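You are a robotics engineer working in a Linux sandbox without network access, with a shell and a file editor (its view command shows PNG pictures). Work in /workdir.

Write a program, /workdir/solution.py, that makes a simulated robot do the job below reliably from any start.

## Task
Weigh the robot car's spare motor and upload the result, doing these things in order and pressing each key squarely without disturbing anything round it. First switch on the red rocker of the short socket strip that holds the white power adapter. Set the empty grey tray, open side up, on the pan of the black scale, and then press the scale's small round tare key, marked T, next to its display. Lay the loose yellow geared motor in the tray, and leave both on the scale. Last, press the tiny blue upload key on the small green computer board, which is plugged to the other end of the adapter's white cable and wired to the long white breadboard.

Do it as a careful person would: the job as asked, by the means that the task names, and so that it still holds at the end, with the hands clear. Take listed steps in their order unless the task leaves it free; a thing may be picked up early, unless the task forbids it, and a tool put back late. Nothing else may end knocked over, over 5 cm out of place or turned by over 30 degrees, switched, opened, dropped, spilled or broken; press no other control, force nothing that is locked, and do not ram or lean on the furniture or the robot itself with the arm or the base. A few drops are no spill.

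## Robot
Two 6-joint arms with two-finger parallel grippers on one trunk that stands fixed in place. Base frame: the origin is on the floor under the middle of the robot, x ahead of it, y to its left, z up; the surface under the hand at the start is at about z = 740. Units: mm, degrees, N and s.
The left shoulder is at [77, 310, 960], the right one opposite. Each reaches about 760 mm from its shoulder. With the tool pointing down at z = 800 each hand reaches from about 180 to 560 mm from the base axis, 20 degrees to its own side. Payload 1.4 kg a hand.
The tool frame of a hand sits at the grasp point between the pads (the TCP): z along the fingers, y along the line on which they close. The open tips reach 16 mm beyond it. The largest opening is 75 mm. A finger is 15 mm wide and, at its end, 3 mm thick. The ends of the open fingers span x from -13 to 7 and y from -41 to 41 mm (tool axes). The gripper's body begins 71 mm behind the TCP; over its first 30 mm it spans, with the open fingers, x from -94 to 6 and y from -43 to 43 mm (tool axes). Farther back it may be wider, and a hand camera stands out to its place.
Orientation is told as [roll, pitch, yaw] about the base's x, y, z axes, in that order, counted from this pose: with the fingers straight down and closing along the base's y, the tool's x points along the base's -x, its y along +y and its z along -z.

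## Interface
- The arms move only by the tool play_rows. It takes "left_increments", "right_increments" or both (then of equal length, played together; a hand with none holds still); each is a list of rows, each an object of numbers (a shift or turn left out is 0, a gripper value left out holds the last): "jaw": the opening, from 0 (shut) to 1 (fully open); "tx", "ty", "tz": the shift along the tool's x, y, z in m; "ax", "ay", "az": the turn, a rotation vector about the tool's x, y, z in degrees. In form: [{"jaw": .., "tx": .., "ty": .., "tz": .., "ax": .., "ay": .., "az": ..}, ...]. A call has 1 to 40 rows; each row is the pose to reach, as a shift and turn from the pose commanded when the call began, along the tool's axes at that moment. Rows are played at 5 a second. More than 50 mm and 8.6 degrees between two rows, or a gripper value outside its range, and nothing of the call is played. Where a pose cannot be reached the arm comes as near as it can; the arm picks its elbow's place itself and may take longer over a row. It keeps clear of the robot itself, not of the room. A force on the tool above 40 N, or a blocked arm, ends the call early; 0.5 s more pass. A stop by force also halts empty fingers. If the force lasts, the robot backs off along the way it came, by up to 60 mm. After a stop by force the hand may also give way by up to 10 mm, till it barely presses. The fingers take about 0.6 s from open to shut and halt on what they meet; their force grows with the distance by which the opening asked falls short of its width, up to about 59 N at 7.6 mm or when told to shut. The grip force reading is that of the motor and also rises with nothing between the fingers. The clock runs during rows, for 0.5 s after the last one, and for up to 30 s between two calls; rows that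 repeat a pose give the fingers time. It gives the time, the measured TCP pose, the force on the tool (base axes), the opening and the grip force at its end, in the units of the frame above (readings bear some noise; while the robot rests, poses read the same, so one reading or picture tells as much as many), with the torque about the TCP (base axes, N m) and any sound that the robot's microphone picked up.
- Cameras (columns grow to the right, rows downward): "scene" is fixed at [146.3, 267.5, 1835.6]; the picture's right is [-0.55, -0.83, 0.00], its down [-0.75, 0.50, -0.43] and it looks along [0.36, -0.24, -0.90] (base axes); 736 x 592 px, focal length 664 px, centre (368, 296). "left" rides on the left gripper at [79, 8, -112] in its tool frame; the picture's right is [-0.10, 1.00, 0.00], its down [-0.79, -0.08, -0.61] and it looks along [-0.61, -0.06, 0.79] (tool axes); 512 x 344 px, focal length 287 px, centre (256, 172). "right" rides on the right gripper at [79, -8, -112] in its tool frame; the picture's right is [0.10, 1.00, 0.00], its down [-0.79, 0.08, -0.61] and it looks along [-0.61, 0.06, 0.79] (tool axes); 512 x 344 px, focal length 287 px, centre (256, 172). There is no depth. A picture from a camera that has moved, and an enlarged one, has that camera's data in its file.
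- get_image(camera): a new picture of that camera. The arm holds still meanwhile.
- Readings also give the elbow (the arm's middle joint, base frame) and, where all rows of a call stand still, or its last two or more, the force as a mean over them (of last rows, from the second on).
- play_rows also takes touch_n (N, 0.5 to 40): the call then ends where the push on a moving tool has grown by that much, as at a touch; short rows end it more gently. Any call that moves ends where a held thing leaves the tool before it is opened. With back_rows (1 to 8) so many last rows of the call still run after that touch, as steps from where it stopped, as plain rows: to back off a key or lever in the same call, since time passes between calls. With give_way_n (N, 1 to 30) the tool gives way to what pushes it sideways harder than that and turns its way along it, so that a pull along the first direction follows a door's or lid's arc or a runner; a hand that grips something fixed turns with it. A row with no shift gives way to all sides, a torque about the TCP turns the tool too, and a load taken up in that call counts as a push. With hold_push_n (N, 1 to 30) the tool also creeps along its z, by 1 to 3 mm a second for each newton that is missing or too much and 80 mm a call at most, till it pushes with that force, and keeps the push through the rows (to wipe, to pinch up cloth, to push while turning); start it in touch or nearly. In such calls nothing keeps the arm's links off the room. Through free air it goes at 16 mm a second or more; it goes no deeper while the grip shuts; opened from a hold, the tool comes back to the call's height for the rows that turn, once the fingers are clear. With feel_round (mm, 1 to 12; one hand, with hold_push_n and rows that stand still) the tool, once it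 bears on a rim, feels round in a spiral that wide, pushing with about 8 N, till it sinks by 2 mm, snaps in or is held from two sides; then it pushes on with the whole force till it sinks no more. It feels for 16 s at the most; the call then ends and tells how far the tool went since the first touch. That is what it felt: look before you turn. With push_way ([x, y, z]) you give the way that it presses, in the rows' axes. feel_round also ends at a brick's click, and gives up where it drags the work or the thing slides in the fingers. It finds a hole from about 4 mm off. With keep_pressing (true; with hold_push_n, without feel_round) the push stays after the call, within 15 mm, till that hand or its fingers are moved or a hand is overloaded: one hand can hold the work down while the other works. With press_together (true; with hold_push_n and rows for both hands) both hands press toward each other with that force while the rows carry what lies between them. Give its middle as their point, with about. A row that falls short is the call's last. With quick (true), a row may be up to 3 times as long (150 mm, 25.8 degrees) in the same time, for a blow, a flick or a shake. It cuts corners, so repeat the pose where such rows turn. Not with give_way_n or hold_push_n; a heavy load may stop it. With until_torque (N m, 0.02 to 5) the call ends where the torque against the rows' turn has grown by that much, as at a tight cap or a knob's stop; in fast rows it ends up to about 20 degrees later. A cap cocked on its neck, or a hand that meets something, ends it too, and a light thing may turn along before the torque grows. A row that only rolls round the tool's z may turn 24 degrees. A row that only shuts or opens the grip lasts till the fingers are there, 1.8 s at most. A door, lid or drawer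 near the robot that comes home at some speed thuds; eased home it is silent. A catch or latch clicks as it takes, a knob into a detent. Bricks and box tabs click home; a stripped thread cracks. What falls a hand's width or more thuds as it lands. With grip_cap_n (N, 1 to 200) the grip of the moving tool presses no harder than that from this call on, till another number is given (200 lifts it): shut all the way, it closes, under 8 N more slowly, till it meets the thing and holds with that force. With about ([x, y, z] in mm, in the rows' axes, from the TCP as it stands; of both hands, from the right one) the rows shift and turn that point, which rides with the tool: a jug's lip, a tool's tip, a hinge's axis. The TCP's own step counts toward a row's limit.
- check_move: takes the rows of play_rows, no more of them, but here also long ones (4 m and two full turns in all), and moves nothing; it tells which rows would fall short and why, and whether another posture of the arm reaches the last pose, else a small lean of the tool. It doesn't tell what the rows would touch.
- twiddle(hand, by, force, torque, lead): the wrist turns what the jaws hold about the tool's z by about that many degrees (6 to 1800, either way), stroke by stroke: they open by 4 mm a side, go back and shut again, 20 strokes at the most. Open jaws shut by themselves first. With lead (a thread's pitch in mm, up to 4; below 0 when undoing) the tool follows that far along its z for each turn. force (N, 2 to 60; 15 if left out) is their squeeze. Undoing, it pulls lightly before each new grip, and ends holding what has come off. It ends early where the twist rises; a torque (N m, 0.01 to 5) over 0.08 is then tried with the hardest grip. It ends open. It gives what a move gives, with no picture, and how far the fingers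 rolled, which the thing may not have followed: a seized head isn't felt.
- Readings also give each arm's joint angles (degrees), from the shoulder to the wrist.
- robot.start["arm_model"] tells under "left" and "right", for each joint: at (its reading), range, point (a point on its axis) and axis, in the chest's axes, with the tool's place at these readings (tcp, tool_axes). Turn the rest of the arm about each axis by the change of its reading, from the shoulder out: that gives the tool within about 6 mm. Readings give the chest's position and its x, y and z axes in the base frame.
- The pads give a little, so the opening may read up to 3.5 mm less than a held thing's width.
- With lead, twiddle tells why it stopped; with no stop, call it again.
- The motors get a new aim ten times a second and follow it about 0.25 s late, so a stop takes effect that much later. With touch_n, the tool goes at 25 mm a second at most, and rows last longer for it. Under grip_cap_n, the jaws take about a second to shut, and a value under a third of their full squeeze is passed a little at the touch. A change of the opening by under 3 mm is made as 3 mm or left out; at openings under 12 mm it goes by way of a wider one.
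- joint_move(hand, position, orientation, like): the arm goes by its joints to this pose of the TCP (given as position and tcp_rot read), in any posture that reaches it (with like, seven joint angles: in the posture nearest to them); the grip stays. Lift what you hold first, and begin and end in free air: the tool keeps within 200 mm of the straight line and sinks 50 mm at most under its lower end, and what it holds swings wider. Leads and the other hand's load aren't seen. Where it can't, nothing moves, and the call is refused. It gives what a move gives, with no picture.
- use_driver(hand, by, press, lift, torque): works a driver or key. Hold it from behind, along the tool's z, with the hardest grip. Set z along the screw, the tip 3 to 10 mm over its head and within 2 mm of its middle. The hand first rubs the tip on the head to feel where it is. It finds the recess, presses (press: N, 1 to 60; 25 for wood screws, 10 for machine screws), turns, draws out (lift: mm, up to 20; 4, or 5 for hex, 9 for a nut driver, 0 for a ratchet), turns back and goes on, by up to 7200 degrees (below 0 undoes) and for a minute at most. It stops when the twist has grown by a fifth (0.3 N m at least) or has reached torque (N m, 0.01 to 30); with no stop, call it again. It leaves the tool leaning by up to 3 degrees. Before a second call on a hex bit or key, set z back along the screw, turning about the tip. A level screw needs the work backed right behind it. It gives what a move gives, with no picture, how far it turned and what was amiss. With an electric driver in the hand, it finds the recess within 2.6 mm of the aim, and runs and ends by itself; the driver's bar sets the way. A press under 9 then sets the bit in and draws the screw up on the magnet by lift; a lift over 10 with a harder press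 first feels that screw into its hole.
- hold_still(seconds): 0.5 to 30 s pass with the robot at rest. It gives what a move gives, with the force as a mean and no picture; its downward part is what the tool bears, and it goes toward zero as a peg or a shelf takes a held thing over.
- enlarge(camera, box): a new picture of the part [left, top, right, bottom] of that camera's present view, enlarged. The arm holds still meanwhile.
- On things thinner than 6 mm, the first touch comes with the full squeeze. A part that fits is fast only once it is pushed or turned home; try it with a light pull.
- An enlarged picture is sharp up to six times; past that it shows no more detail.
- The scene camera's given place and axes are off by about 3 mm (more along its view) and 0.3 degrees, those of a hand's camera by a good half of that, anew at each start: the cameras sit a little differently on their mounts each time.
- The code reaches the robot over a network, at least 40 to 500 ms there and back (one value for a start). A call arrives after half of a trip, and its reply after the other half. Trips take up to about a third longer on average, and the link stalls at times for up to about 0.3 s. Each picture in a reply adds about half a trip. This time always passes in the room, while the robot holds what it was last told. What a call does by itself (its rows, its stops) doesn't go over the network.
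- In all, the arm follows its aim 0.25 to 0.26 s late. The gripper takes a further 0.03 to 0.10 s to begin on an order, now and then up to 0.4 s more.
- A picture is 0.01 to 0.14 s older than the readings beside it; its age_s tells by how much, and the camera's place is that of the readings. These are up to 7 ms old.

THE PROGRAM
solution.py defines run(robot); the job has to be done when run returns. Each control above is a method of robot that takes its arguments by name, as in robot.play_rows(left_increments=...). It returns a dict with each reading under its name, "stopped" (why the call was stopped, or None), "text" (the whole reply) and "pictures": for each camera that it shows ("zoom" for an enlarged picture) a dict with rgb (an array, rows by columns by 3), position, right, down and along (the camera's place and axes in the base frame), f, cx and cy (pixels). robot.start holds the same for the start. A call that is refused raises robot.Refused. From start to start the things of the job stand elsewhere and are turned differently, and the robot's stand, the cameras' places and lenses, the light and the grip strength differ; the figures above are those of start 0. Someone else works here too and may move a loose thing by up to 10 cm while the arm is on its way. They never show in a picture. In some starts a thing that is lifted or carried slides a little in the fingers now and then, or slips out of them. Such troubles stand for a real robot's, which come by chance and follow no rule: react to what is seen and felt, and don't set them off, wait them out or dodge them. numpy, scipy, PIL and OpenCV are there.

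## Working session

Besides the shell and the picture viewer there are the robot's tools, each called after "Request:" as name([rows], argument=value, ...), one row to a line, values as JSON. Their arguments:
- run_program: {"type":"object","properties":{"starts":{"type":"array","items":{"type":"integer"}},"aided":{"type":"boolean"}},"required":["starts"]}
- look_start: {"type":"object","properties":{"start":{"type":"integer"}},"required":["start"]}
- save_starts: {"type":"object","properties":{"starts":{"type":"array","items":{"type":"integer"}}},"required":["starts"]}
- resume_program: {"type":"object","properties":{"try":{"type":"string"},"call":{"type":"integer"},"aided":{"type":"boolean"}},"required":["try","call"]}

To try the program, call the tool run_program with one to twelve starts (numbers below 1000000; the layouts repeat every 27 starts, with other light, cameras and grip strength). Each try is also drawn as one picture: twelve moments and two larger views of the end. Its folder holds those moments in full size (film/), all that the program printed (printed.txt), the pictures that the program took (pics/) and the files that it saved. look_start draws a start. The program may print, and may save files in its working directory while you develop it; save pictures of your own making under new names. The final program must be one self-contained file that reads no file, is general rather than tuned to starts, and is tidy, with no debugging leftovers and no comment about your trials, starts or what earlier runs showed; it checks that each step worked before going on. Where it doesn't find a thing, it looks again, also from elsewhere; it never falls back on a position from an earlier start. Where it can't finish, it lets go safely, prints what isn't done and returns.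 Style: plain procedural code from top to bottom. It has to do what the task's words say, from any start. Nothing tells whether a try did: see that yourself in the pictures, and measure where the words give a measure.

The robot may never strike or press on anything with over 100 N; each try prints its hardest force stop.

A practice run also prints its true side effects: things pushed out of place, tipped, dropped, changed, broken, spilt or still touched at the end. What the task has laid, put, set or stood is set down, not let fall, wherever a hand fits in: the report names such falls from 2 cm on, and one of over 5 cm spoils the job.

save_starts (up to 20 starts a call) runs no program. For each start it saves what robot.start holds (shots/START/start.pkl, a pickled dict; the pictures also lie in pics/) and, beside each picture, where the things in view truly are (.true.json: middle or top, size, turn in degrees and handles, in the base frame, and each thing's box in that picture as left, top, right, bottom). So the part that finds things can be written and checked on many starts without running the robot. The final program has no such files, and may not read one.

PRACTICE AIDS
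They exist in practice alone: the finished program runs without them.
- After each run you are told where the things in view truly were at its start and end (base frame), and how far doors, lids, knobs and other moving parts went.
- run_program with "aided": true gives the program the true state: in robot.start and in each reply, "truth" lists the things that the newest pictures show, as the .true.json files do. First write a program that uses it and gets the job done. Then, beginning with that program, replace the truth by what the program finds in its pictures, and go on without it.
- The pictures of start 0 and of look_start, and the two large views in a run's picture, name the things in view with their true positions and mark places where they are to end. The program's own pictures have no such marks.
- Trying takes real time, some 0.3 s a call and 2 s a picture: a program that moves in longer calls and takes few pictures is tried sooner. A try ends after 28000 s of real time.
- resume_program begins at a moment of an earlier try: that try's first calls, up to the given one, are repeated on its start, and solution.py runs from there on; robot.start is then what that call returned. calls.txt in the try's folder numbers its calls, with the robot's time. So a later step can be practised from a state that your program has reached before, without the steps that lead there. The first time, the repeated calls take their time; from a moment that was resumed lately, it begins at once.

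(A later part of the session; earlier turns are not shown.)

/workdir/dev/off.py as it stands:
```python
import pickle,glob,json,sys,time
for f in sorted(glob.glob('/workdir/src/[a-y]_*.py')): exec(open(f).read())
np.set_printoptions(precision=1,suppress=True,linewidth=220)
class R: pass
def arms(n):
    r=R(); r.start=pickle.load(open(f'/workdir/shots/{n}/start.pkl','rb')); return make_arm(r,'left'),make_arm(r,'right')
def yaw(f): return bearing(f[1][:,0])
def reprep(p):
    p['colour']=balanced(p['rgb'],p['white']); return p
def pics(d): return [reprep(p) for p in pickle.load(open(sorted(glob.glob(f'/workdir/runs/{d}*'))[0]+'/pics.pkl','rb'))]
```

```bash
cd /workdir; cat src/a_head.py src/b_geom.py src/d_arm.py
```

```text
"""Weigh the spare motor and upload the result.

The scene camera finds the things.  The arms' readings are off by a centimetre and some degrees, so
before each press, grasp or set-down the hand's own camera fits the known shape of the target and the
last move is made relative to that.  Lengths are in mm, angles in degrees, forces in N.
A frame is a pair (origin, axes); the axes are the columns of a rotation matrix.
"""
from functools import partial
from itertools import product

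import cv2
import numpy as np
from scipy import ndimage
from scipy.optimize import least_squares
from scipy.spatial.transform import Rotation

UP = np.array([0.0, 0.0, 1.0])
TABLE_Z = 740.0
BENCH, BENCH_HALF = np.array([520.0, 0.0, TABLE_Z]), (355, 520)     # the part of the table that the arms reach
WORK, WORK_HALF = np.array([415.0, 0.0, TABLE_Z]), (290, 450)       # the part of it where they can take things
STEPS = dict(power='switch on the socket strip', tray='set the tray on the pan', tare='tare the scale',
             motor='lay the motor in the tray', upload='press the upload key')
TRIES = 8                                   # how often a step is tried at most
CLOSE = 8.0                                 # a touch this far above or below a target is on something else
SLIP = 5.0                                  # fingers that sink this far after a key's click have slid off it
NUDGES = (0, 0, 2, -2, 1, -1, 3.5, -3.5)    # how far beyond a key to aim, try by try

# The things, each in its own frame.
BEZEL = np.array([27.0, 19.0])              # black surround of the rocker; x points to the I mark
BEZEL_Z = TABLE_Z + 40
ROCKER_SPOT = np.array([5.2, 0.0, 8.3])     # where the raised I end is pressed
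DISPLAY = np.array([60.0, 24.0])            # the scale's frame sits on its display; y points to the pan
SCALE_Z = TABLE_Z + 18
SCALE_MIDDLE, SCALE_SIZE = np.array([0.0, 86.0, 0.0]), np.array([160.0, 208.0])
PAN = np.array([0.0, 104.0, 0.0])
TARE_KEY = np.array([55.0, 0.0, 3.0])
TRAY = np.array([150.0, 110.0, 22.0])       # the frame sits in the middle of its underside
WALL = 3.0
GEARBOX = np.array([36.0, 18.5, 22.0])      # the motor's frame sits under its middle; x points to the gearbox
GEARBOX_X, NECK_X = 13.5, -16.0
MOTOR_SIZE = np.array([68.0, 19.0])
MOTOR_HOLD = np.array([3.0, 0.0, 5.0])      # where the fingers' end goes
BOARD_Z = TABLE_Z + 4
RINGS = np.array([[0.0, 0.0, 0.0], [-60.0, 0.3, 0.0], [0.0, 47.8, 0.0], [-59.6, 46.8, 0.0]])
UPLOAD_KEY = np.array([0.5, 9.2, 11.2])     # top of the blue key, from the nearest gold ring
BEYOND = 1.2                                # slanting fingers are safest on it this far past its middle

# The robot.
DOWN = np.diag([-1.0, 1.0, -1.0])           # the tool's axes at roll, pitch and yaw 0
CHEST = np.array([0.0, 0.0, 960.0])
JOINTS = [0, 1, 3, 4, 5, 6]                 # the readings' third joint is a dummy
PLAY = np.array([0.1, 0.6, 0.35, 0.25, 0.17, 0.15])     # lead that each joint needs, at least, against its friction
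STIFFNESS = np.array([80.0, 80.0, 80.0, 10.0, 10.0, 10.0]) * np.radians(1000)       # N mm per degree
TIP = np.array([-0.5, 0.0, 16.0])           # middle of the shut fingers' end, in the tool's frame
TIP_EDGE = 1.3                              # from there to its long edges
CORNER = np.array([6.3, 1.5, 15.0])         # the fingertip's corner that the hand camera sees; y is from the pad's face
LENS = np.array([79.0, 0.0, -112.0])        # about where the hand camera is
BULK = np.array([[x, side * y, z] for side in (1, -1)       # the hand's corners, from the fingers' end
                 for x, y, z in ((-96, 52, -68), (-96, 52, -110), (8, 52, -68), (8, 52, -110), (90, 24, -120))])
STAND_X, STAND_Z = 178.0, 875.0             # the hand has to stay ahead of or above the robot's stand
CRAMPED_X = 245.0                           # few holds reach a thing that is closer to the stand than this
SIDE = {'left': 1, 'right': -1}


class Trouble(Exception):
    """A step that can't be finished."""


# ---------------------------------------------------------------- geometry

def unit(vector):
    return np.asarray(vector, float) / np.linalg.norm(vector)


def rotation(vector):
    return cv2.Rodrigues(np.radians(np.asarray(vector, float)))[0]


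def rotation_vector(matrix):
    return Rotation.from_matrix(matrix).as_rotvec(degrees=True)


def turn(axis, angle):
    return rotation(unit(axis) * angle)


def bearing(vector):
    return np.degrees(np.arctan2(vector[1], vector[0]))


def wrap(angle, period=360.0):
    return (angle + period / 2) % period - period / 2


def upright(x, y, z, yaw):
    return np.array([x, y, z], float), turn(UP, yaw)


def from_frame(frame, points):
    return frame[0] + np.asarray(points, float) @ frame[1].T


def into_frame(frame, points):
    return (np.asarray(points, float) - frame[0]) @ frame[1]


def outline(size, corner, count):
    """Points on the straight parts of a rectangle's sides, and the outward direction at each."""
    points, outward = [], []
    for axis in (0, 1):
        for sign in (-1, 1):
            side = np.zeros((count, 3))
            side[:, axis] = sign * size[axis] / 2
            side[:, 1 - axis] = np.linspace(-1, 1, count) * (size[1 - axis] / 2 - corner)
            points.append(side)
            outward.append(np.tile(sign * np.eye(3)[axis], (count, 1)))
    return np.vstack(points), np.vstack(outward)


def silhouette(points, outward, height, eye):
    """The outline of a box seen from eye: the foot of the walls that face it, the top of the others."""
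    facing = ((eye - points) * outward).sum(1) > 0
    return points + np.outer(np.where(facing, 0.5, height - 0.5), UP)


# ---------------------------------------------------------------- pictures

def project(pic, points):
    offset = np.asarray(points, float) - pic['position']
    depth = np.maximum(offset @ pic['along'], 1.0)
    return np.stack([pic['cx'] + pic['f'] * (offset @ pic['right']) / depth,
                     pic['cy'] + pic['f'] * (offset @ pic['down']) / depth], -1)


def pixel_ray(pic, pixel):
    return unit(pic['along'] * pic['f'] + pic['right'] * (pixel[0] - pic['cx']) + pic['down'] * (pixel[1] - pic['cy']))


def sample(image, pixels):
    pixels = (pixels - 0.5).astype(np.float32)
    return cv2.remap(image, pixels[..., 0], pixels[..., 1], cv2.INTER_LINEAR, borderMode=cv2.BORDER_REPLICATE)


def in_view(pic, pixels):
    """Which pixels lie inside the picture and clear of the camera's own hand."""
    height, width = pic['rgb'].shape[:2]
    seen = (pixels[..., 0] > 1) & (pixels[..., 0] < width - 1) & (pixels[..., 1] > 1) & (pixels[..., 1] < height - 1)
    if 'opening' in pic:
        aside = np.abs(pixels[..., 0] - pic['cx']) / pic['f'] - pic['opening'] / 302
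        below = (pixels[..., 1] - pic['cy']) / pic['f'] + 0.15
        spread = 0.6 + pic['opening'] / 85
        seen &= (below < 0.4) & ~((below > 0) & (aside > -0.035) & (aside < 0.03 + spread * below))
    return seen


def top_view(pic, frame, half, step):
    """The picture redrawn on the xy plane of a frame: colours, the place of each cell, and which are seen."""
    xs, ys = (np.arange(-h, h + step / 2, step) for h in np.broadcast_to(half, 2))
    places = from_frame(frame, np.stack(np.meshgrid(xs, ys, [0.0], indexing='ij'), -1)[:, :, 0])
    pixels = project(pic, places)
    shrink = step * pic['f'] / np.linalg.norm(frame[0] - pic['position'])
    colour = cv2.GaussianBlur(pic['colour'], (0, 0), max(0.4, 0.4 * shrink))
    return sample(colour, pixels), places, in_view(pic, pixels)


def table_level(colour, seen):
    grey = colour[..., 1][seen]
    return np.median(grey[grey >= np.percentile(grey, 65)])


def balanced(rgb, white):
    """Colours in which the table is grey, even where it is overexposed."""
    return np.minimum(rgb / white, 255 / white.max()).astype(np.float32)


def redness(colour):
    return (colour[..., 0] - colour[..., 1:].max(-1)) / (colour[..., 0] + 20)


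def yellowness(colour):
    return (colour[..., :2].min(-1) - colour[..., 2]) / (colour[..., :2].max(-1) + 20)


def greenness(colour):
    return (2 * colour[..., 1] - colour[..., 0] - colour[..., 2]) / (colour[..., 1] + 20)


def blueness(colour):
    return (colour[..., 2] - colour[..., 0]) / (colour[..., 2] + 20)


def blobs(mask, places, least, most):
    """The patches of a top view with an area between two bounds: (frame along the long side, length, width, cells)."""
    step = np.linalg.norm(places[1, 0] - places[0, 0])
    labels, count = ndimage.label(mask, np.ones((3, 3)))
    areas = np.bincount(labels.ravel()) * step ** 2
    found = []
    for label in range(1, count + 1):
        if least <= areas[label] <= most:
            cells = labels == label
            (x, y), (length, width), yaw = cv2.minAreaRect(places[cells][:, :2].astype(np.float32))
            if width > length:
                length, width, yaw = width, length, yaw + 90
            found.append((upright(x, y, places[0, 0, 2], yaw), length + step, width + step, cells))
    return found


def colour_at(pic, frame, points):
    return sample(pic['colour'], project(pic, from_frame(frame, points))[None])[0]


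def fit_frame(pic, frame, points, pixels, normals, noise, height):
    """Move a frame that lies about level at a height till its points fall on the pixels, along the normals.

    Returns the frame and each point's misfit in mm.
    """
    scale = np.linalg.norm(frame[0] - pic['position']) / pic['f']
    height_slack, lean_slack = pic['slack']

    def moved(x):
        return frame[0] + x[:3], rotation(x[3:]) @ frame[1]

    def misfit(x):
        return ((project(pic, from_frame(moved(x), points)) - pixels) * normals).sum(1) * scale

    def cost(x):
        origin, axes = moved(x)
        error = misfit(x) / noise
        return np.r_[np.sign(error) * np.sqrt(np.log1p(error ** 2)) * min(1.0, 4 / len(error) ** 0.5),
                     x[:2] / 200, (origin[2] - height) / height_slack, np.degrees(axes[:2, 2]) / lean_slack]

    best = least_squares(cost, np.zeros(6), x_scale=1.0).x
    return moved(best), misfit(best)


def falling(profiles, blur, step):
    """How steeply profiles fall at each sample, per mm, once blurred over so many mm."""
    return -ndimage.gaussian_filter1d(profiles, max(blur / step, 1.0), 1, 1, mode='nearest', truncate=6) / step


def fit_edges(pic, image, frame, model, spans, height, strength=falling):
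    """Fit a frame to the edges in an image: by default, those at which it falls off outward.

    model(eye) gives the points and their outward directions; they are sought within ever smaller spans.
    Returns the frame and which points are seen and lie on such an edge.
    """
    scale = np.linalg.norm(frame[0] - pic['position']) / pic['f']
    for span in spans:
        points, outward = model(into_frame(frame, pic['position']))
        steps = np.linspace(-1.3, 1.3, 53) * span
        pixels = project(pic, from_frame(frame, points[:, None] + steps[:, None] * outward[:, None]))
        fall = strength(sample(image, pixels), 0.8 * scale, steps[1] - steps[0])
        before, top, after = fall[:, 5:-7], fall[:, 6:-6], fall[:, 7:-5]
        peaks = (top >= np.maximum(before, after)) & (top >= top.max(1, keepdims=True))
        rows, peak = np.arange(len(points)), peaks.argmax(1)
        before, top, after = before[rows, peak], top[rows, peak], after[rows, peak]
        shift = np.clip(0.5 * (after - before) / np.maximum(2 * top - before - after, 1e-9), -0.5, 0.5)
        found = pixels[rows, peak + 6] + shift[:, None] * (pixels[rows, peak + 7] - pixels[rows, peak + 6])
        good = in_view(pic, pixels[:, 6:-6]).all(1) & peaks.any(1)
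        if good.any():
            good &= top > 0.2 * np.percentile(top[good], 80)
        if good.sum() < 12:
            return frame, np.zeros_like(good)
        tangent = project(pic, from_frame(frame, points + np.cross(UP, outward))) - pixels[:, 26]
        normals = tangent[:, ::-1] * [1, -1] / np.linalg.norm(tangent, axis=1)[:, None]
        noise = max(span / 5, scale)
        frame, misfit = fit_frame(pic, frame, points[good], found[good], normals[good], noise, height)
    good[good] = np.abs(misfit) < 1.7 * noise
    return frame, good


# ---------------------------------------------------------------- the arms
# A pose is a frame at the fingers' end.  arm['error'] is the shift and the turn that make the pose as read
# into the pose as last seen against the things.

def forward(arm, joints):
    """The TCP's frame at these joint angles, and a point on and the direction of each joint's axis."""
    model, axes, origin, points, spins = arm['model'], np.eye(3), CHEST, [], []
    for index, angle in zip(JOINTS, joints):
        points.append(origin + axes @ model['point'][index])
        spins.append(axes @ model['axis'][index])
        axes = axes @ turn(model['axis'][index], angle - model['at'][index])
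        origin = points[-1] - axes @ model['point'][index]
    return (origin + axes @ model['tcp'], axes @ np.transpose(model['tool_axes'])), np.array(points), np.array(spins)


def shoulder(arm):
    return CHEST + arm['model']['point'][0]


def heading(arm, place):
    return bearing(place - shoulder(arm))


def radial(arm, place):
    return unit((place - shoulder(arm)) * [1, 1, 0])


def inverse(arm, tcp, seed=None):
    """The joint angles for a frame of the TCP, elbow up, or None."""
    low, high = np.array(arm['model']['range'])[JOINTS].T
    low[2] = 18
    if seed is None:
        pan = heading(arm, tcp[0])
        roll = wrap(bearing(-tcp[1][:, 0]) - pan)
        pan_sign, roll_sign = (np.sign(arm['model']['axis'][index][2]) for index in (0, 6))
        seed = [pan * pan_sign, 45, 70, 60, 90, roll * roll_sign]
    joints = np.clip(seed, low, high)
    for _ in range(40):
        (origin, axes), points, spins = forward(arm, joints)
        error = np.r_[tcp[0] - origin, 200 * np.radians(rotation_vector(tcp[1] @ axes.T))]
        if np.linalg.norm(error) < 0.005:
            return joints
        jacobian = np.c_[np.cross(spins, origin - points), 200 * spins].T
        step = np.degrees(np.linalg.solve(jacobian.T @ jacobian + 4 * np.eye(6), jacobian.T @ error))
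        joints = np.clip(joints + step * min(1.0, 15 / np.abs(step).max()), low, high)
    return None


def tcp_for(arm, pose):
    shift, twist = arm['error']
    axes = rotation(-twist) @ pose[1]
    return pose[0] - shift - axes @ arm['tip'], axes


def pose_of(arm):
    shift, twist = arm['error']
    return from_frame(arm['tcp'], arm['tip']) + shift, rotation(twist) @ arm['tcp'][1]


def reach(arm, pose, seed=None):
    joints = inverse(arm, tcp_for(arm, pose), seed)
    if joints is None:
        raise Trouble('a place is out of the %s arm\'s reach' % arm['hand'])
    return joints


def posture(arm, pose, bend=36):
    """Joint angles for a pose with the wrist off its stops and the elbow bent by more than an angle, or None.

    The straighter the elbow, the more the arm shakes and the falser it reads.
    """
    joints = inverse(arm, tcp_for(arm, pose))
    return joints if joints is not None and joints[2] > bend and abs(joints[3]) < 85 and abs(joints[5]) < 112 else None


def read(arm, reply):
    hand = arm['hand']
    axes = Rotation.from_euler('xyz', reply[hand + '_tcp_rot'], degrees=True).as_matrix() @ DOWN
    arm['tcp'] = (np.array(reply[hand + '_position']), axes)
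    joints = np.array(reply[hand + '_joint angles'])[JOINTS]
    exact = inverse(arm, arm['tcp'], joints)
    arm.update(joints=joints if exact is None else exact, opening=reply[hand + '_opening'], reply=reply)


def make_arm(robot, hand):
    arm = dict(robot=robot, hand=hand, model=robot.start['arm_model'][hand], tip=TIP, white=np.ones(3),
               error=np.zeros((2, 3)), calibrated=False, holding=False, tries=0)
    read(arm, robot.start)
    pic = robot.start['pictures'][hand]
    arm['lens'] = {name: pic[name] @ arm['tcp'][1] for name in ('right', 'down', 'along')}
    arm['lens'].update(f=pic['f'], cx=pic['cx'], cy=pic['cy'], position=into_frame(arm['tcp'], pic['position']))
    arm['aim'] = arm['joints']
    return arm


def arrive(arm, reply, aim):
    read(arm, reply)
    arm['aim'] = arm['joints'] if reply['stopped'] else aim
    if reply['stopped']:
        raise Trouble('the %s arm was stopped: %s' % (arm['hand'], reply['stopped']))


def play(arm, aims, jaw=None):
    """Play one row for each set of joint angles."""
    start, rows = forward(arm, arm['aim'])[0], []
    for aim in aims:
        origin, axes = forward(arm, aim)[0]
        numbers = np.r_[into_frame(start, origin) / 1000, rotation_vector(start[1].T @ axes)]
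        rows.append(dict(zip(('tx', 'ty', 'tz', 'ax', 'ay', 'az'), numbers.tolist())))
        if jaw is not None:
            rows[-1]['jaw'] = float(jaw) / 75
    arrive(arm, arm['robot'].play_rows(**{arm['hand'] + '_increments': rows}), aims[-1])


def follow(arm, path, jaw=None):
    """Go through joint angles, the aim of each joint leading it by as much as its friction holds it back."""
    before, lead, aims = arm['joints'], arm['aim'] - arm['joints'], []
    low, high = np.minimum(lead, -PLAY), np.maximum(lead, PLAY)
    for joints in path:
        lead = np.clip(lead + 6 * (joints - before), low, high)
        aims.append(joints + lead)
        before = joints
    for first in range(0, len(aims), 40):
        play(arm, aims[first:first + 40], jaw)


def line(start, end, step):
    """Frames from one to another, easing in and out, at most about a step apart."""
    spin = rotation_vector(end[1] @ start[1].T)
    count = int(1.6 * max(np.linalg.norm(end[0] - start[0]) / step, np.linalg.norm(spin) / min(6, step / 4))) + 1
    shares = (1 - np.cos(np.linspace(0, np.pi, count + 1)[1:])) / 2
    return [(start[0] + share * (end[0] - start[0]), rotation(share * spin) @ start[1]) for share in shares]


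def glide(arm, pose, step=25.0, jaw=None):
    """Move the fingers' end straight to a pose."""
    path = [arm['joints']]
    for between in line(pose_of(arm), pose, step):
        path.append(reach(arm, between, path[-1]))
    follow(arm, path[1:], jaw)


def levers(arm, joints):
    """How the fingers' end moves with each joint, in mm a degree."""
    tcp, points, spins = forward(arm, joints)
    return np.radians(np.cross(spins, from_frame(tcp, arm['tip']) - points))


def creep(arm, place, step):
    """A step down the plumb line through a place; tells how far the fingers sank.

    The wrist alone makes the sideways part: the big joints stick.
    """
    tip, axes = pose_of(arm)
    joints = reach(arm, (tip - step * UP, axes), arm['joints'])
    joints[3:5] += np.linalg.solve(levers(arm, joints)[3:5, :2].T, 0.7 * (place - tip)[:2])
    follow(arm, [(arm['joints'] + joints) / 2, joints])
    return tip[2] - pose_of(arm)[0][2]


def swing(arm, place, step):
    """A step down by the shoulder alone, on the arc that leads to a place; tells how far the fingers sank.

    The wrist first puts them on that arc.  Friction keeps the other joints still, so this is more exact than creeping.
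    """
    for nudge in range(8):
        way, ways = place - pose_of(arm)[0], levers(arm, arm['joints'])
        turns = np.linalg.solve(ways[[1, 3, 4]].T, way)
        miss = np.linalg.norm((way - ways[1] * way[2] / ways[1, 2])[:2])
        if way[2] > -4.5 or miss < max(0.5 + 0.05 * nudge, -way[2] / 12):
            break
        follow(arm, [arm['joints'] + np.r_[0, 0, 0, 0.7 * turns[1:], 0]])
    height, drop = pose_of(arm)[0][2], np.eye(6)[1] * -step / ways[1, 2]
    follow(arm, [arm['joints'] + drop / 2, arm['joints'] + drop])
    return height - pose_of(arm)[0][2]


def above(arm, place):
    return pose_of(arm)[0][2] - place[2]


def lower(arm, place, lowest, stepper=creep):
    """Step down toward a place and on, till a thing holds the hand up or clicks (True) or it is at its lowest."""
    short, free_lead = 0.0, arm['aim'] - arm['joints']
    while short < (5.0 if above(arm, place) < CLOSE else 10.0) and not heard(arm, 'click'):
        if pose_of(arm)[0][2] < lowest + 1:
            return False
        step = np.clip(above(arm, place) / 3, 2.0, 6.0)
        short = max(0.0, short + 0.75 * min(step, 3.0) - max(stepper(arm, place, step), 0.0))
        if short == 0:
            free_lead = arm['aim'] - arm['joints']
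    arm['touch'] = arm['joints'] + free_lead
    return True


def heard(arm, sound):
    return any(line.startswith('heard') and sound in line for line in arm['reply']['text'].splitlines())


def set_jaw(arm, opening):
    play(arm, [arm['aim']] * 2, opening)


def rest(arm, seconds):
    read(arm, arm['robot'].hold_still(seconds=seconds))


def travel(arm, pose):
    """Swing by the joints to a pose high above the table."""
    joints = reach(arm, pose)
    origin, axes = forward(arm, joints)[0]
    angles = Rotation.from_matrix(axes @ DOWN).as_euler('xyz', degrees=True)
    reply = arm['robot'].joint_move(hand=arm['hand'], position=origin.tolist(), orientation=angles.tolist(),
                                    like=np.insert(joints, 2, 0).tolist())
    arrive(arm, reply, joints)


def raised(arm, pose, height):
    """A pose this far above another, drawn back toward the shoulder and leant outward as far as the arm needs."""
    inward = -radial(arm, pose[0])
    for effort in range(24):
        for lean in range(min(effort, 8) + 1):
            place = pose[0] + height * UP + 12 * (effort - lean) * inward
            axes = turn(np.cross(UP, inward), 4 * lean) @ pose[1]
            joints = inverse(arm, tcp_for(arm, (place, axes)))
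            if joints is not None and joints[2] > 46 and joints[3] < 83:
                return place, axes
    raise Trouble('a place is out of the %s arm\'s reach' % arm['hand'])


def aloft(arm, pose):
    return raised(arm, pose, max(0.0, TABLE_Z + 175 - pose[0][2]))


def withdraw(arm):
    """Lift the hand clear of everything on the table, at first straight up."""
    tip, axes = pose_of(arm)
    if tip[2] < TABLE_Z + 60:
        glide(arm, raised(arm, (tip, axes), TABLE_Z + 75 - tip[2]), 12.0)
    if tip[2] < TABLE_Z + 150:
        glide(arm, aloft(arm, (tip, axes)))


def go_over(arm, pose):
    withdraw(arm)
    travel(arm, aloft(arm, pose))


def park(arm):
    """Put the arm out to its side, out of the scene camera's way."""
    place = np.array([270.0, SIDE[arm['hand']] * 450, 1000])
    if np.linalg.norm(arm['tcp'][0] - place) > 60:
        withdraw(arm)
        travel(arm, (place + arm['error'][0], rotation(arm['error'][1]) @ DOWN))


def nearest(arms, place):
    return min(arms, key=lambda arm: np.linalg.norm(shoulder(arm) - place))


# ---------------------------------------------------------------- looking

def zoom(robot, camera, view, centre, radius):
    """An enlarged picture of a ball's worth of a camera's view."""
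    size = 2 * np.array([view['cx'], view['cy']])
    half = size / size[1] * view['f'] * radius / ((centre - view['position']) @ view['along'])
    half = np.clip(half, size / 12, size / 2)
    middle = np.clip(project(view, centre), half, size - half)
    box = np.round(np.r_[middle - half, middle + half]).astype(int)
    return dict(robot.enlarge(camera=camera, box=box.tolist())['pictures']['zoom'])


def hand_picture(arm, centre=None, radius=None):
    """A picture from the hand, enlarged round a place if one is given, its camera set right by the arm's error."""
    robot, pose = arm['robot'], pose_of(arm)
    view = dict(arm['lens'], position=from_frame(pose, arm['lens']['position'] - arm['tip']))
    view.update({name: pose[1] @ view[name] for name in ('right', 'down', 'along')})
    if centre is None:
        pic = dict(robot.get_image(camera=arm['hand'])['pictures'][arm['hand']])
    else:
        pic = zoom(robot, arm['hand'], view, centre, radius)
    shift, twist = arm['error'][0], rotation(arm['error'][1])
    pic.update({name: twist @ pic[name] for name in ('right', 'down', 'along')})
    pic['position'] = pose[0] + twist @ (pic['position'] + shift - pose[0])
    pic.update(colour=balanced(pic['rgb'], arm['white']), opening=arm['opening'], slack=(25.0, 6.0), owner=arm)
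    return pic


def sight(arm, frame, fit, middle=None, radius=None):
    """Look at a thing whose frame is known and set the arm's error by it.

    fit(pic, frame) finds the frame in a picture of a ball, whose middle is given in that frame.
    Returns how far this moves the estimate of the fingers' end, or None if the thing isn't there.
    """
    rest(arm, 0.7)
    seen = fit(hand_picture(arm, None if middle is None else from_frame(frame, middle), radius), frame)
    if seen is None:
        return None
    tip, fix = pose_of(arm)[0], frame[1] @ seen[1].T
    change = from_frame(frame, into_frame(seen, tip)) - tip
    error = np.array([arm['error'][0] + change, rotation_vector(fix @ rotation(arm['error'][1]))])
    if np.linalg.norm(error[0]) > 55 or np.linalg.norm(error[1]) > 14:
        return None
    arm['error'] = error
    return np.linalg.norm(change)


def calibrate(arm, spots):
    """Over bare table, learn the hand camera's white and where it sees the fingers' end."""
    for spot in spots:
        axes = turn(UP, heading(arm, spot)) @ DOWN
        pose = (spot + 75 * UP + 45 * axes[:, 0], axes)
        if posture(arm, pose) is None:
            continue
        go_over(arm, pose)
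        glide(arm, pose, jaw=45)
        rest(arm, 0.6)
        corners = [from_frame(arm['tcp'], (CORNER + [0, arm['opening'] / 2, 0]) * [1, side, 1]) for side in (1, -1)]
        pic = hand_picture(arm, np.mean(corners, 0), 24)
        rays = [fit_fingertip(pic, corner, arm['tcp'][1][:, 1]) for corner in corners]
        if rays[0] is not None and rays[1] is not None:
            ranges = np.linalg.lstsq(np.c_[rays[0], -rays[1]], corners[0] - corners[1], rcond=None)[0]
            shift = (pic['position'] + ranges @ rays / 2 - np.mean(corners, 0)) @ arm['tcp'][1]
            if np.linalg.norm(shift) < 12:
                table = np.median(pic['rgb'][:len(pic['rgb']) // 4].reshape(-1, 3), 0)
                arm.update(tip=TIP + shift, white=table / table[1], calibrated=True)
                return
    raise Trouble('the %s hand camera found no bare table to see its fingers against' % arm['hand'])
```

```bash
cd /workdir; cat src/e_press.py src/z_run.py
```

```text
def scene_picture(scene, centre=None, radius=None):
    """A new picture from the scene camera, enlarged round a place if one is given."""
    if centre is None:
        pic = dict(scene['robot'].get_image(camera='scene')['pictures']['scene'])
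    else:
        pic = zoom(scene['robot'], 'scene', scene['view'], centre, radius)
    pic.update(colour=balanced(pic['rgb'], scene['white']), slack=(0.1, 0.1), owner=scene)
    return pic


def enlarged(pic, centre, radius):
    """A closer picture from the camera that took a picture."""
    return (hand_picture if 'opening' in pic else scene_picture)(pic['owner'], centre, radius)


def make_scene(robot):
    view = dict(robot.start['pictures']['scene'])
    view['colour'] = view['rgb'].astype(np.float32)
    colour, _, seen = top_view(view, upright(*BENCH, 0), 250, 4.0)
    table = np.median(colour[seen & (colour[..., 1] > 0.72 * table_level(colour, seen)) & (colour.max(-1) < 245)], 0)
    return dict(robot=robot, view=view, white=table / table[1], scale=None)


def free_room(pic):
    """Places on the table and how far each is from the nearest thing or edge."""
    step = 3.0
    colour, places, seen = top_view(pic, upright(*BENCH, 0), BENCH_HALF, step)
    grey = colour[..., 1]
    bare = seen & (grey > 0.68 * table_level(colour, seen)) & (np.ptp(colour, axis=-1) < 0.1 * grey)
    bare &= np.abs(grey - ndimage.median_filter(grey, 7)) < 0.08 * grey
    return places.reshape(-1, 3), step * ndimage.distance_transform_edt(np.pad(bare, 1))[1:-1, 1:-1].ravel()


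def bare_spots(arm, pic):
    """A few wide bare places on the table that are handy for an arm, the best first."""
    places, room = free_room(pic)
    away = np.abs(np.linalg.norm((places - shoulder(arm))[:, :2], axis=1) - 370)
    merit = np.minimum(room, 80) - 0.3 * away - np.maximum(320 - places[:, 0], 0)
    spots = []
    for _ in range(6):
        spots.append(places[merit.argmax()])
        merit[np.linalg.norm(places - spots[-1], axis=1) < 50] = -np.inf
    return spots


# ---------------------------------------------------------------- pressing keys

def press_axes(arm, key):
    """The steepest tool that reaches a key with ease: pointing outward, the long edges of its end level."""
    for tilt in range(0, 58, 2):
        axes = turn(UP, heading(arm, key)) @ turn([0, -1, 0], tilt) @ turn(UP, 90) @ DOWN
        if posture(arm, (key + 20 * UP, axes), 56) is not None:
            return axes
    raise Trouble('a key is out of the %s arm\'s reach' % arm['hand'])


def over(key, axes, height):
    """The pose that holds the lowest edge of the fingers' end this far above a key."""
    return key + height * UP + np.clip(4 * axes[2, 1], -1, 1) * TIP_EDGE * axes[:, 1], axes


def aim_at(arm, frame, spot, fit, middle, radius):
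    """Bring the shut fingers over a spot of a thing, till two looks agree on where they are."""
    key = from_frame(frame, spot)
    axes = press_axes(arm, key)
    go_over(arm, over(key, axes, 0))
    margin = 25
    for _ in range(8):
        if posture(arm, (key, axes), 52) is None or posture(arm, (key, axes), 66) is not None:
            axes = press_axes(arm, key)
        hover = key + 9 * radial(arm, key) - 7 * axes[:, 0]
        if margin:
            glide(arm, raised(arm, over(hover, axes, 0), 55 + margin / 2.5), jaw=0)
        else:
            glide(arm, over(hover, axes, 48), 15.0)
            glide(arm, over(hover, axes, 30), 6.0)
        change = sight(arm, frame, fit, middle, radius + margin)
        if change is not None and margin == 0 and change < 5 and np.linalg.norm((pose_of(arm)[0] - hover)[:2]) < 8:
            return
        margin = margin + 25 if change is None else 0
    raise Trouble('the %s hand camera got no steady sight of a key' % arm['hand'])


def push(arm, force):
    """Add a force step by step, up to 8 N, till a key clicks, and then two steps more.

    Each soft joint is wound up by its share of the force, so that the fingers don't skid.
    Tells whether the key clicked and the fingers stayed on it.
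    """
    wind = np.degrees(levers(arm, arm['joints'])) @ force / STIFFNESS
    for _ in range(round(8 / np.linalg.norm(force))):
        if not heard(arm, 'click'):
            play(arm, [arm['aim'] + wind * steps for steps in (0.5, 1)])
    clicked, at_click = heard(arm, 'click'), pose_of(arm)[0]
    if clicked:
        play(arm, [arm['aim'] + wind * steps for steps in (0.5, 1, 1.5, 2)])
    return clicked and above(arm, at_click) > -SLIP


def press(arm, key, force):
    """Press the key that the fingers are over and lift them off it the way they came; tells whether it worked."""
    place = over(key, pose_of(arm)[1], 0)[0] + NUDGES[arm['tries']] * radial(arm, key)
    touched = lower(arm, place, key[2] - 7, swing)
    touch = arm['touch'] if touched else arm['aim']
    pressed = touched and above(arm, key) < CLOSE and push(arm, force) and above(arm, key) > -CLOSE
    rise = np.eye(6)[1] * 40 / levers(arm, arm['joints'])[1, 2]
    play(arm, [*np.linspace(arm['aim'], touch, 4)[1:], *np.linspace(touch, touch + rise, 6)[1:]])
    return pressed


# ---------------------------------------------------------------- the job
# Each find_ function looks round a centre in a picture and gives a thing's frame, or None.

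def find_rocker(scene, pic, centre, half):
    for rough in rocker_candidates(pic, centre, half)[:4]:
        frame = refit_rocker(enlarged(pic, rough[0], 60), rough)
        if frame is not None:
            return frame
    return None


def find_scale(scene, pic, centre, half):
    return fit_scale(pic, centre, half)


def find_board(scene, pic, centre, half):
    for near in [near for near in board_candidates(pic, centre, half) if off_scale(scene['scale'], near).any()][:6]:
        frame = fit_board(enlarged(pic, near, 85), near)
        if frame is not None:
            return frame
    return None


def find_tray(scene, pic, centre, half):
    """The tray stands on the table or on the scale, or leans from one to the other."""
    if pic['owner'] is scene:
        pic = hide_scale(pic, scene['bare'], scene['scale'])
    tray = match_tray(pic, centre, half)
    if tray is None:
        return None
    way = off_scale(scene['scale'], tray[0])
    gap = np.linalg.norm(way)
    if gap == 0:
        return match_tray(pic, np.r_[tray[0][:2], SCALE_Z], (130, 130))
    extent = np.abs(way @ tray[1])[:2] @ TRAY[:2] / 2 / gap
    if gap > extent:
        return tray
    slope = (SCALE_Z - TABLE_Z) / (gap + extent)
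    tray = match_tray(pic, tray[0] + slope * extent * UP, (130, 130))
    return tray and (tray[0], turn(np.cross(UP, way), np.degrees(slope)) @ tray[1])


def find_motor(scene, pic, centre, half):
    for motor in motor_candidates(pic, centre, half):
        if not off_scale(scene['scale'], motor[0]).any():
            centre = np.r_[motor[0][:2], SCALE_Z + 2]
            return next(iter(motor_candidates(enlarged(pic, centre, 90), centre, (80, 80))), None)
        return motor
    return None


def ready(arms, pic, place):
    """The arm for a place, with its camera set up."""
    arm = nearest(arms, place)
    if not arm['calibrated']:
        calibrate(arm, bare_spots(arm, pic))
    return arm


def look_down(arms, pic, place):
    """A picture of a place on the table from the nearer hand."""
    arm = ready(arms, pic, place)
    for other in arms:
        if other is not arm:
            park(other)
    go_over(arm, viewpoint(turn(UP, heading(arm, place) + 90) @ DOWN, np.r_[place[:2], TABLE_Z], 340, 20))
    set_jaw(arm, 75)
    rest(arm, 0.7)
    return hand_picture(arm)


def search(arms, pic, name, find, centre, half):
    """A thing's frame.  If the scene picture doesn't show it, the hands look over the table place by place."""
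    scene = pic['owner']
    frame = find(scene, pic, centre, half)
    lookouts = [centre + [x * half[0], y * half[1], 0] for y in (-0.6, -0.2, 0.2, 0.6) for x in (-0.5, 0.0, 0.5)]
    while frame is None and lookouts:
        place = lookouts.pop(0)
        glimpse = find(scene, look_down(arms, pic, place), place, (170, 170))
        if glimpse is not None:
            place = np.r_[glimpse[0][:2], TABLE_Z]
            frame = find(scene, look_down(arms, pic, place), place, (170, 170))
    for arm in arms:
        park(arm)
    if frame is None:
        raise Trouble('the %s was not found' % name)
    return frame


def switch_on(arms, pic):
    rocker = search(arms, pic, 'red rocker', find_rocker, BENCH, BENCH_HALF)
    arm = ready(arms, pic, rocker[0])
    aim_at(arm, rocker, ROCKER_SPOT, refit_rocker, np.zeros(3), 20)
    pressed = press(arm, from_frame(rocker, ROCKER_SPOT), 0.4 * rocker[1][:, 0] - 1.4 * UP)
    rest(arm, 0.6)
    seen, is_on = fit_rocker(hand_picture(arm, rocker[0], 25), rocker[0])
    return pressed if seen is None else is_on


def tare(arm, scene):
    scale = scene['scale']
    aim_at(arm, scale, TARE_KEY, refit_scale, np.array([12.0, 0, 0]), 42)
    pressed = press(arm, from_frame(scale, TARE_KEY), -2.3 * UP)
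    park(arm)
    return pressed and shows_zero(scene_picture(scene, scale[0], 50), scale)


def upload(arms, scene, pic):
    if shows_zero(scene_picture(scene, scene['scale'][0], 50), scene['scale']):
        raise Trouble('the scale shows no weight')
    board = search(arms, pic, 'computer board', find_board, BENCH, BENCH_HALF)
    arm = ready(arms, pic, board[0])
    aim_at(arm, board, UPLOAD_KEY, refit_board, RINGS.mean(0), 48)
    return press(arm, from_frame(board, UPLOAD_KEY) + BEYOND * radial(arm, board[0]), -1.4 * UP)


def survey(arms, scene, done):
    """See how things stand, note their frames in scene and, in done, which steps hold.  Returns the picture."""
    pic = scene_picture(scene)
    scale = search(arms, pic, 'scale', find_scale, BENCH, BENCH_HALF)
    if scene['scale'] is None or np.linalg.norm(scale[0] - scene['scale'][0]) > 8:
        scene.update(scale=scale, bare=pic)
    if done['power']:
        scene['tray'] = search(arms, pic, 'tray', find_tray, WORK, WORK_HALF)
        off_centre = np.linalg.norm(scene['tray'][0] - from_frame(scale, PAN))
        done['tray'] = off_centre < (28 if done['tray'] else 18)
    if done['tare']:
        scene['motor'] = search(arms, pic, 'motor', find_motor, WORK, WORK_HALF)
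        corners = into_frame(scene['tray'], from_frame(scene['motor'], outline(MOTOR_SIZE, 3, 2)[0]))
        done['motor'] = np.all(np.abs(corners[:, :2]) < TRAY[:2] / 2 + 3)
        done['tare'] = done['tray'] or done['motor']
    done['upload'] &= done['tray'] and done['motor']
    return pic


def try_step(arms, scene, pic, step):
    """Try a step; tells whether it is known to be done.  The next survey tells where moved things have got to."""
    if step == 'power':
        return switch_on(arms, pic)
    if step == 'upload':
        return upload(arms, scene, pic)
    arm = ready(arms, pic, scene['scale'][0])
    if step == 'tare':
        return tare(arm, scene)
    if step == 'tray':
        move_tray(arm, pic, scene['tray'], scene['scale'])
    else:
        move_motor(arm, pic, scene['motor'], scene['tray'])
    return False


def clear(arms):
    """Empty the hands and put both arms out of the way."""
    for arm in arms:
        let_go(arm)
        park(arm)


def run(robot):
    arms = [make_arm(robot, hand) for hand in SIDE]
    scene = make_scene(robot)
    done, tries = dict.fromkeys(STEPS, False), dict.fromkeys(STEPS, 0)
    step = 'power'
    while tries[step] <= TRIES:
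        try:
            clear(arms)
            pic = survey(arms, scene, done)
            if all(done.values()):
                print('The motor is weighed and the result uploaded.')
                return
            step = next(step for step in STEPS if not done[step])
            if tries[step] < TRIES:
                for arm in arms:
                    arm['tries'] = tries[step]
                done[step] = try_step(arms, scene, pic, step)
        except (Trouble, robot.Refused, ValueError, IndexError) as trouble:
            print('Trouble:', trouble)
        tries[step] += 1
    print('Not done:', '; '.join(words for step, words in STEPS.items() if not done[step]) or 'the last check')
```

```bash
cd /workdir; cat src/c_find.py; cat dev/t68.py
```

```text
# ---------------------------------------------------------------- finding the things in a picture

def rocker_candidates(pic, centre, half):
    """Small red patches on a light housing."""
    colour, places, seen = top_view(pic, upright(*centre[:2], BEZEL_Z + 6, 0), half, max(half) / 350)
    light = 0.55 * table_level(colour, seen)
    found = []
    for frame, length, width, _ in blobs(ndimage.binary_closing(redness(colour) > 0.25) & seen, places, 120, 600):
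        round_it = colour_at(pic, frame, outline(BEZEL + 16, 0, 10)[0])
        share = np.mean((round_it[:, 1] > light) & (redness(round_it) < 0.1))
        if 14 < length < 31 and 8 < width < 26 and share > 0.6:
            found.append((share, frame))
    return [frame for _, frame in sorted(found, key=lambda item: -item[0])]


def fit_rocker(pic, near):
    """The bezel's frame and whether the I end is down, from a close picture."""
    colour, places, seen = top_view(pic, upright(*near[:2], BEZEL_Z, 0), 55, 0.25)
    red = redness(colour) > 0.3
    body = ndimage.binary_opening(seen & (red | (colour[..., 1] < 0.45 * table_level(colour, seen))), iterations=4)
    for frame, _, _, cells in blobs(ndimage.binary_fill_holes(body), places, 300, 1000):
        if red[cells].mean() < 0.2:
            continue
        frame, good = fit_edges(pic, -pic['colour'].max(-1), frame, lambda eye: outline(BEZEL, 0.5, 30),
                                (3.0, 2.0, 1.0, 0.6), BEZEL_Z)
        sides = np.sort(good.reshape(4, -1).mean(1))
        if sides[0] < 0.06 or sides[2] < 0.6:
            continue
        face = (from_frame(frame, 7 * UP), frame[1])
        colour, places, seen = top_view(pic, face, (9.0, 4.4), 0.1)
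        spots = into_frame(face, places)
        marks = [spots[seen & (redness(colour) < 0.2) & (colour[..., 1] > 1.5 * np.median(colour[..., 1]))
                       & (spots[..., 0] * end > 1)] for end in (1, -1)]
        if min(len(mark) for mark in marks) < 150:
            continue
        bar, ring = sorted(marks, key=lambda mark: mark[:, 1].std())
        eye = into_frame(face, pic['position'])
        bar_is_down = (bar[:, 1].mean() - ring[:, 1].mean()) * eye[1] > 0
        return (frame[0], frame[1] @ turn(UP, 0 if bar[0, 0] > 0 else 180)), bar_is_down
    return None, None


def display_glow(colour):
    """High on the scale's pale green display, low on its black glass even where that shines."""
    return colour[..., 1] + 5 * (2 * colour[..., 1] - colour[..., 0] - colour[..., 2])


def fit_scale(pic, centre, half):
    """The scale's frame, from its display and the dark pan on one side of it."""
    colour, places, seen = top_view(pic, upright(*centre[:2], SCALE_Z, 0), half, max(half) / 350)
    level = table_level(colour, seen)
    pale = seen & (greenness(colour) > 0.04) & (yellowness(colour) < 0.1) & (colour[..., 1] > 0.55 * level)
    pale = ndimage.binary_fill_holes(ndimage.binary_closing(pale, iterations=2))
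    for frame, length, width, _ in blobs(ndimage.binary_opening(pale, iterations=2), places, 800, 2200):
        if not (48 < length < 76 and 18 < width < 36):
            continue
        beside = np.c_[np.linspace(-60, 60, 25), np.full(25, 34.0), np.zeros(25)]
        ahead, behind = (colour_at(pic, frame, beside * [1, side, 1])[:, 1] for side in (1, -1))
        if np.percentile(ahead, 30) > np.percentile(behind, 30):
            frame = (frame[0], frame[1] @ turn(UP, 180))
        size = 2 * int(3 * pic['f'] / np.linalg.norm(frame[0] - pic['position'])) + 1
        glow = cv2.morphologyEx(display_glow(pic['colour']), cv2.MORPH_CLOSE, np.ones((size, size), np.uint8))
        last = 1.0 if 'opening' in pic else 2.5
        frame, good = fit_edges(pic, glow, frame, lambda eye: outline(DISPLAY, 2, 20), (5.0, 2.5, last), SCALE_Z)
        if good.mean() > 0.6:
            return frame
    return None


def shows_zero(pic, scale):
    """Whether the display's text is as short as one digit and the unit, from a close picture."""
    grey = top_view(pic, scale, DISPLAY / 2 - 4, 0.25)[0][..., 1]
    inked = np.flatnonzero((grey < np.percentile(grey, [3, 85]).mean()).sum(1) > 8)
    return len(inked) > 0 and np.ptp(inked) * 0.25 < 33


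def off_scale(scale, place):
    """The level way from the nearest point of the scale's top to a place."""
    local = into_frame(scale, place)[:2] - SCALE_MIDDLE[:2]
    return scale[1][:, :2] @ (local - np.clip(local, -SCALE_SIZE / 2, SCALE_SIZE / 2))


def hide_scale(pic, bare, scale):
    """A scene picture in which all that still looks like the bare scale is painted like the table."""
    level = table_level(*top_view(pic, scale, 250, 5.0)[::2])
    changed = np.abs(cv2.blur(pic['colour'] - bare['colour'], (2, 2))).max(-1) > 0.1 * level
    rim = outline(SCALE_SIZE + 10, 0, 2)[0] + SCALE_MIDDLE
    corners = project(pic, from_frame(scale, np.vstack([rim, rim + (TABLE_Z - SCALE_Z) * UP]))).astype(np.int32)
    hidden = cv2.fillConvexPoly(np.zeros(changed.shape, np.uint8), cv2.convexHull(corners), 1) > 0
    hidden &= ~ndimage.binary_fill_holes(ndimage.binary_closing(changed, iterations=3))
    return dict(pic, colour=np.where(hidden[..., None], level, pic['colour']).astype(np.float32))


def match_tray(pic, centre, half, yaws=range(0, 180, 4)):
    """The best place for a blue-grey rectangle of the tray's size with the lighter table round it, or None."""
    step = 2.5
    colour, places, seen = top_view(pic, upright(*centre + 12 * UP, 0), half, step)
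    grey = colour[..., 1] / table_level(colour, seen)
    like = seen & (grey > 0.33) & (grey < 0.76) & (np.abs(cv2.blur(blueness(colour), (3, 3)) - 0.07) < 0.05)
    shade = np.where(seen, np.log(np.clip(grey, 0.45, 0.9)), 0).astype(np.float32)
    spots = np.stack(np.meshgrid(*[np.arange(-48, 49) * step] * 2, [0.0], indexing='ij'), -1)[:, :, 0]

    def mean_over(image, part):
        total, known = (cv2.filter2D(layer.astype(np.float32), -1, part / part.sum(), borderType=cv2.BORDER_CONSTANT)
                        for layer in (image, seen))
        return total / np.maximum(known, 0.4)

    best, slant = (0.2, None), (centre - pic['position']) / (pic['position'] - centre)[2]
    for yaw in yaws:
        size = TRAY[:2] + TRAY[2] * np.abs(slant @ turn(UP, yaw))[:2]
        beyond = (np.abs(spots @ turn(UP, yaw))[..., :2] - size / 2).max(-1)
        contrast = mean_over(shade, (beyond > 0) & (beyond < 12)) - mean_over(shade, (beyond < 0) & (beyond > -12))
        score = contrast * np.minimum(mean_over(like, beyond < -16) / 0.7, 1)
        cell = np.unravel_index(score.argmax(), score.shape)
        if score[cell] > best[0]:
            best = (score[cell], upright(*places[cell] - 12 * UP, yaw))
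    return best[1]


def tray_model(eye):
    points, outward = outline(TRAY - WALL, 9, 30)
    return points + TRAY[2] * UP, outward


def rim_strength(near, profiles, blur, step):
    """High where a strip is lighter than the walls beside it and the tray's blue ends: a shadow's edge has no blue.

    Only at the near points does a wall show outside the rim.
    """
    def at_edge(values, side):
        return ndimage.shift(values, (0, -side * WALL / 2 / step), order=1, mode='nearest')

    light = falling(profiles[..., 0], blur, step)
    blue = falling(ndimage.uniform_filter1d(profiles[..., 1], 5, 0), 3.0, step)
    strip = np.maximum(-at_edge(light, -1), 0) + np.maximum(at_edge(light, 1), 0) * near[:, None]
    return (strip + 0.02) * np.clip(at_edge(blue, 1) / 0.006, 0.1, 1.5)


def fit_tray(pic, frame):
    """The share of the tray's rim that is found where it should be seen, and the tray's frame."""
    floor = np.percentile(colour_at(pic, frame, outline(TRAY / 3, 0, 9)[0])[:, 1], 70)
    red, green, blue = cv2.split(np.log(cv2.GaussianBlur(pic['colour'], (0, 0), 0.9) + 10))
    image = cv2.merge([np.minimum(green, np.float32(np.log(1.15 * floor + 10))), blue - red])
    eye = into_frame(frame, pic['position'])
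    rim, outward = tray_model(eye)
    strength = partial(rim_strength, ((eye - rim) * outward).sum(1) > -0.15 * eye[2])
    frame, good = fit_edges(pic, image, frame, tray_model, (30.0, 22.0, 14.0, 8.0, 5.0), frame[0][2], strength)
    shown = in_view(pic, project(pic, from_frame(frame, rim)))
    enough = np.sum(good.reshape(4, -1).sum(1) > 3) >= 3
    return good.sum() / max(shown.sum(), 1) if enough else 0.0, frame


def detail(pic, frame, x):
    """How much the picture's light changes in its calmest direction, round a point on a frame's x axis."""
    grey = top_view(pic, (from_frame(frame, [x, 0, 0]), frame[1]), (8, 13), 1.0)[0][..., 1]
    return np.linalg.svd(np.reshape(np.gradient(grey ** 2), (2, -1)), compute_uv=False)[1]


def motor_candidates(pic, centre, half):
    """Yellow patches of the gearbox's size with the can at one end, the freest first.

    A slanting view smears a patch by the motor's height.
    """
    colour, places, seen = top_view(pic, upright(*centre + 14 * UP, 0), half, max(half) / 350)
    yellow = ndimage.binary_opening(seen & (yellowness(colour) > 0.4), iterations=2)
    found = []
    for frame, length, width, _ in blobs(yellow, places, 550, 2500):
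        eye = into_frame(frame, pic['position'])
        along, across = GEARBOX[2] * np.abs(eye[:2]) / eye[2]
        if not (36 < length < 64 + along and 14 < width < 30 + across and length > 1.35 * (width - across / 2)):
            continue
        round_it = colour_at(pic, frame, outline((108, 56), 0, 15)[0] - 9 * UP)[:, 1]
        ahead, behind = (detail(pic, frame, side * (length / 2 + 11)) for side in (1, -1))
        if ahead > behind:
            frame = (frame[0], frame[1] @ turn(UP, 180))
        found.append((np.mean(np.abs(np.diff(round_it)) < 0.08 * table_level(colour, seen)),
                      (from_frame(frame, [-8, 0, -14]), frame[1])))
    return [frame for calm, frame in sorted(found, key=lambda item: -item[0]) if calm > 0.5]


def motor_model(eye):
    points, outward = outline(GEARBOX, 4, 20)
    points = silhouette(points + [GEARBOX_X, 0, 0], outward, GEARBOX[2], eye)
    points[:20] = np.c_[np.full(20, NECK_X), np.linspace(-3, 3, 20), np.full(20, GEARBOX[2] - 0.3)]
    return points, outward


def fit_motor(pic, frame):
    """The motor's frame, from the outline of its yellow part."""
    frame, good = fit_edges(pic, yellowness(pic['colour']), frame, motor_model, (16.0, 8.0, 4.0, 2.0, 1.5), frame[0][2])
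    return frame if good.mean() > 0.55 and min(good[:20].sum(), good[20:40].sum()) > 8 else None


def board_candidates(pic, centre, half):
    """Places that are rich in the green of a circuit board, the richest first."""
    step = 2.0
    colour, places, seen = top_view(pic, upright(*centre[:2], BOARD_Z + 4, 0), half, step)
    green = seen & (greenness(colour) > 0.07) & (redness(colour) < -0.01)
    green = ndimage.gaussian_filter(green.astype(float), 18 / step)
    peaks = (green == ndimage.maximum_filter(green, int(60 / step))) & (green > 0.02)
    return list(places[peaks][np.argsort(-green[peaks])])


def fit_board(pic, near):
    """The board's frame, from its gold mounting rings and the blue key beside one of them."""
    step = 0.2
    colour, places, seen = top_view(pic, upright(*near[:2], BOARD_Z, 0), 80, step)
    radius = np.hypot(*np.mgrid[-20:21, -20:21]) * step
    band, rest = (radius > 1.5) & (radius < 2.5), (radius < 0.9) | ((radius > 3.2) & (radius < 4))
    gold = np.clip(yellowness(colour) / 0.35, 0, 1) * (redness(colour) > -0.03)
    score = cv2.filter2D(gold, -1, band / band.sum() - rest / rest.sum())
    cells = np.argwhere((score == ndimage.maximum_filter(score, 21)) & (score > 0.3))
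    rings = np.array([places[tuple(cell)] for cell in cells]).reshape(-1, 3)
    blue = ndimage.binary_opening(seen & (blueness(colour) > 0.35), radius < 1.6)
    best = (0.0, None)
    for key_frame, _, _, _ in blobs(blue, places, 12, 110):
        key = project(pic, key_frame[0])
        for first in rings[np.linalg.norm(rings - key_frame[0], axis=1) < 24]:
            for other, model in ((ring, model) for ring in rings for model in RINGS[1:3]):
                stretch = np.linalg.norm(other - first) / np.linalg.norm(model)
                frame = (first, turn(UP, bearing(other - first) - bearing(model)))
                middle = UPLOAD_KEY - 3.8 * UP
                off = np.linalg.norm(np.cross(from_frame(frame, middle) - pic['position'], pixel_ray(pic, key)))
                if not 0.8 < stretch < 1.25 or off > 4:
                    continue
                gaps = np.linalg.norm(from_frame(frame, RINGS * stretch)[:, None] - rings, axis=2)
                matched = gaps.min(1) < 9
                points = np.vstack([RINGS[matched], middle])
                pixels = np.vstack([project(pic, rings[gaps.argmin(1)[matched]]), key])
                weights = np.repeat(np.r_[np.ones(matched.sum()), 0.3], 2)[:, None]
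                frame, misfit = fit_frame(pic, frame, np.repeat(points, 2, 0), np.repeat(pixels, 2, 0),
                                          np.tile(np.eye(2), (len(points), 1)) * weights, 0.4, BOARD_Z)
                close = np.linalg.norm(misfit.reshape(-1, 2), axis=1) < 0.6
                merit = close.sum() - np.abs(misfit).mean()
                if close[-1] and close.sum() >= (4 if 'opening' in pic else 3) and merit > best[0]:
                    best = (merit, frame)
    return best[1]


def fit_fingertip(pic, corner, across):
    """The line of sight to a fingertip that stands dark against the table near the given point, or None."""
    along = unit(corner - pic['position'])
    outward = unit(np.cross(along, across)) * np.sign(np.cross(along, across) @ -pic['down'])
    colour, places, _ = top_view(pic, (corner, np.c_[np.cross(outward, along), outward, along]), 7, 0.05)
    grey = colour[..., 1]
    dark, light = np.percentile(grey[:, :10], 10), np.percentile(grey[:, -20:], 50)
    finger = grey < np.hypot(dark, light) / 2 ** 0.5
    widths = finger.sum(0)
    if light < 1.4 * dark or widths[-20:].any() or not widths[:10].all():
        return None
    end = np.flatnonzero(widths > 16)[-1]
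    middle = int(np.flatnonzero(finger[:, end - 10]).mean())
    return unit(places[middle, end] - pic['position']) if 30 < widths[end - 10] < 90 else None


exec(open('/workdir/dev/off.py').read())
from t61 import ld
from util import save
F=upright(262,78,740,36); ims=[]
for i in '067,071,074,078,081,098,102,105'.split(','):
    p=ld(f'../runs/056_start830/pics/{i}_zoom.json'); w=np.median(p['rgb'][60:140,20:150].reshape(-1,3),0); p.update(colour=balanced(p['rgb'],w/w[1]),slack=(15,4),opening=30)
    rough = match_tray(p, F[0], (160, 160), 36 + np.arange(-12, 13, 3))
    print(i,p['position'],'rough',rough and (rough[0],round(yaw(rough))),end=' ')
    im=cv2.resize(np.clip(p['rgb']*1.6,0,255).astype(np.uint8),None,fx=2,fy=2)
    for start,c in ((rough,(255,0,0)),(F,(0,255,0))):
        if start is None: continue
        s,f=fit_tray(p,start); print('| %.2f'%s,f[0],'%.0f'%yaw(f),np.degrees(f[1][:2,2]),end=' ')
        for u in project(p,from_frame(f,tray_model(0)[0])): cv2.circle(im,tuple((2*u).astype(int)),1,c,-1)
    print(); ims.append(im[100:400,400:900])
save('a.png',ims,3)
```

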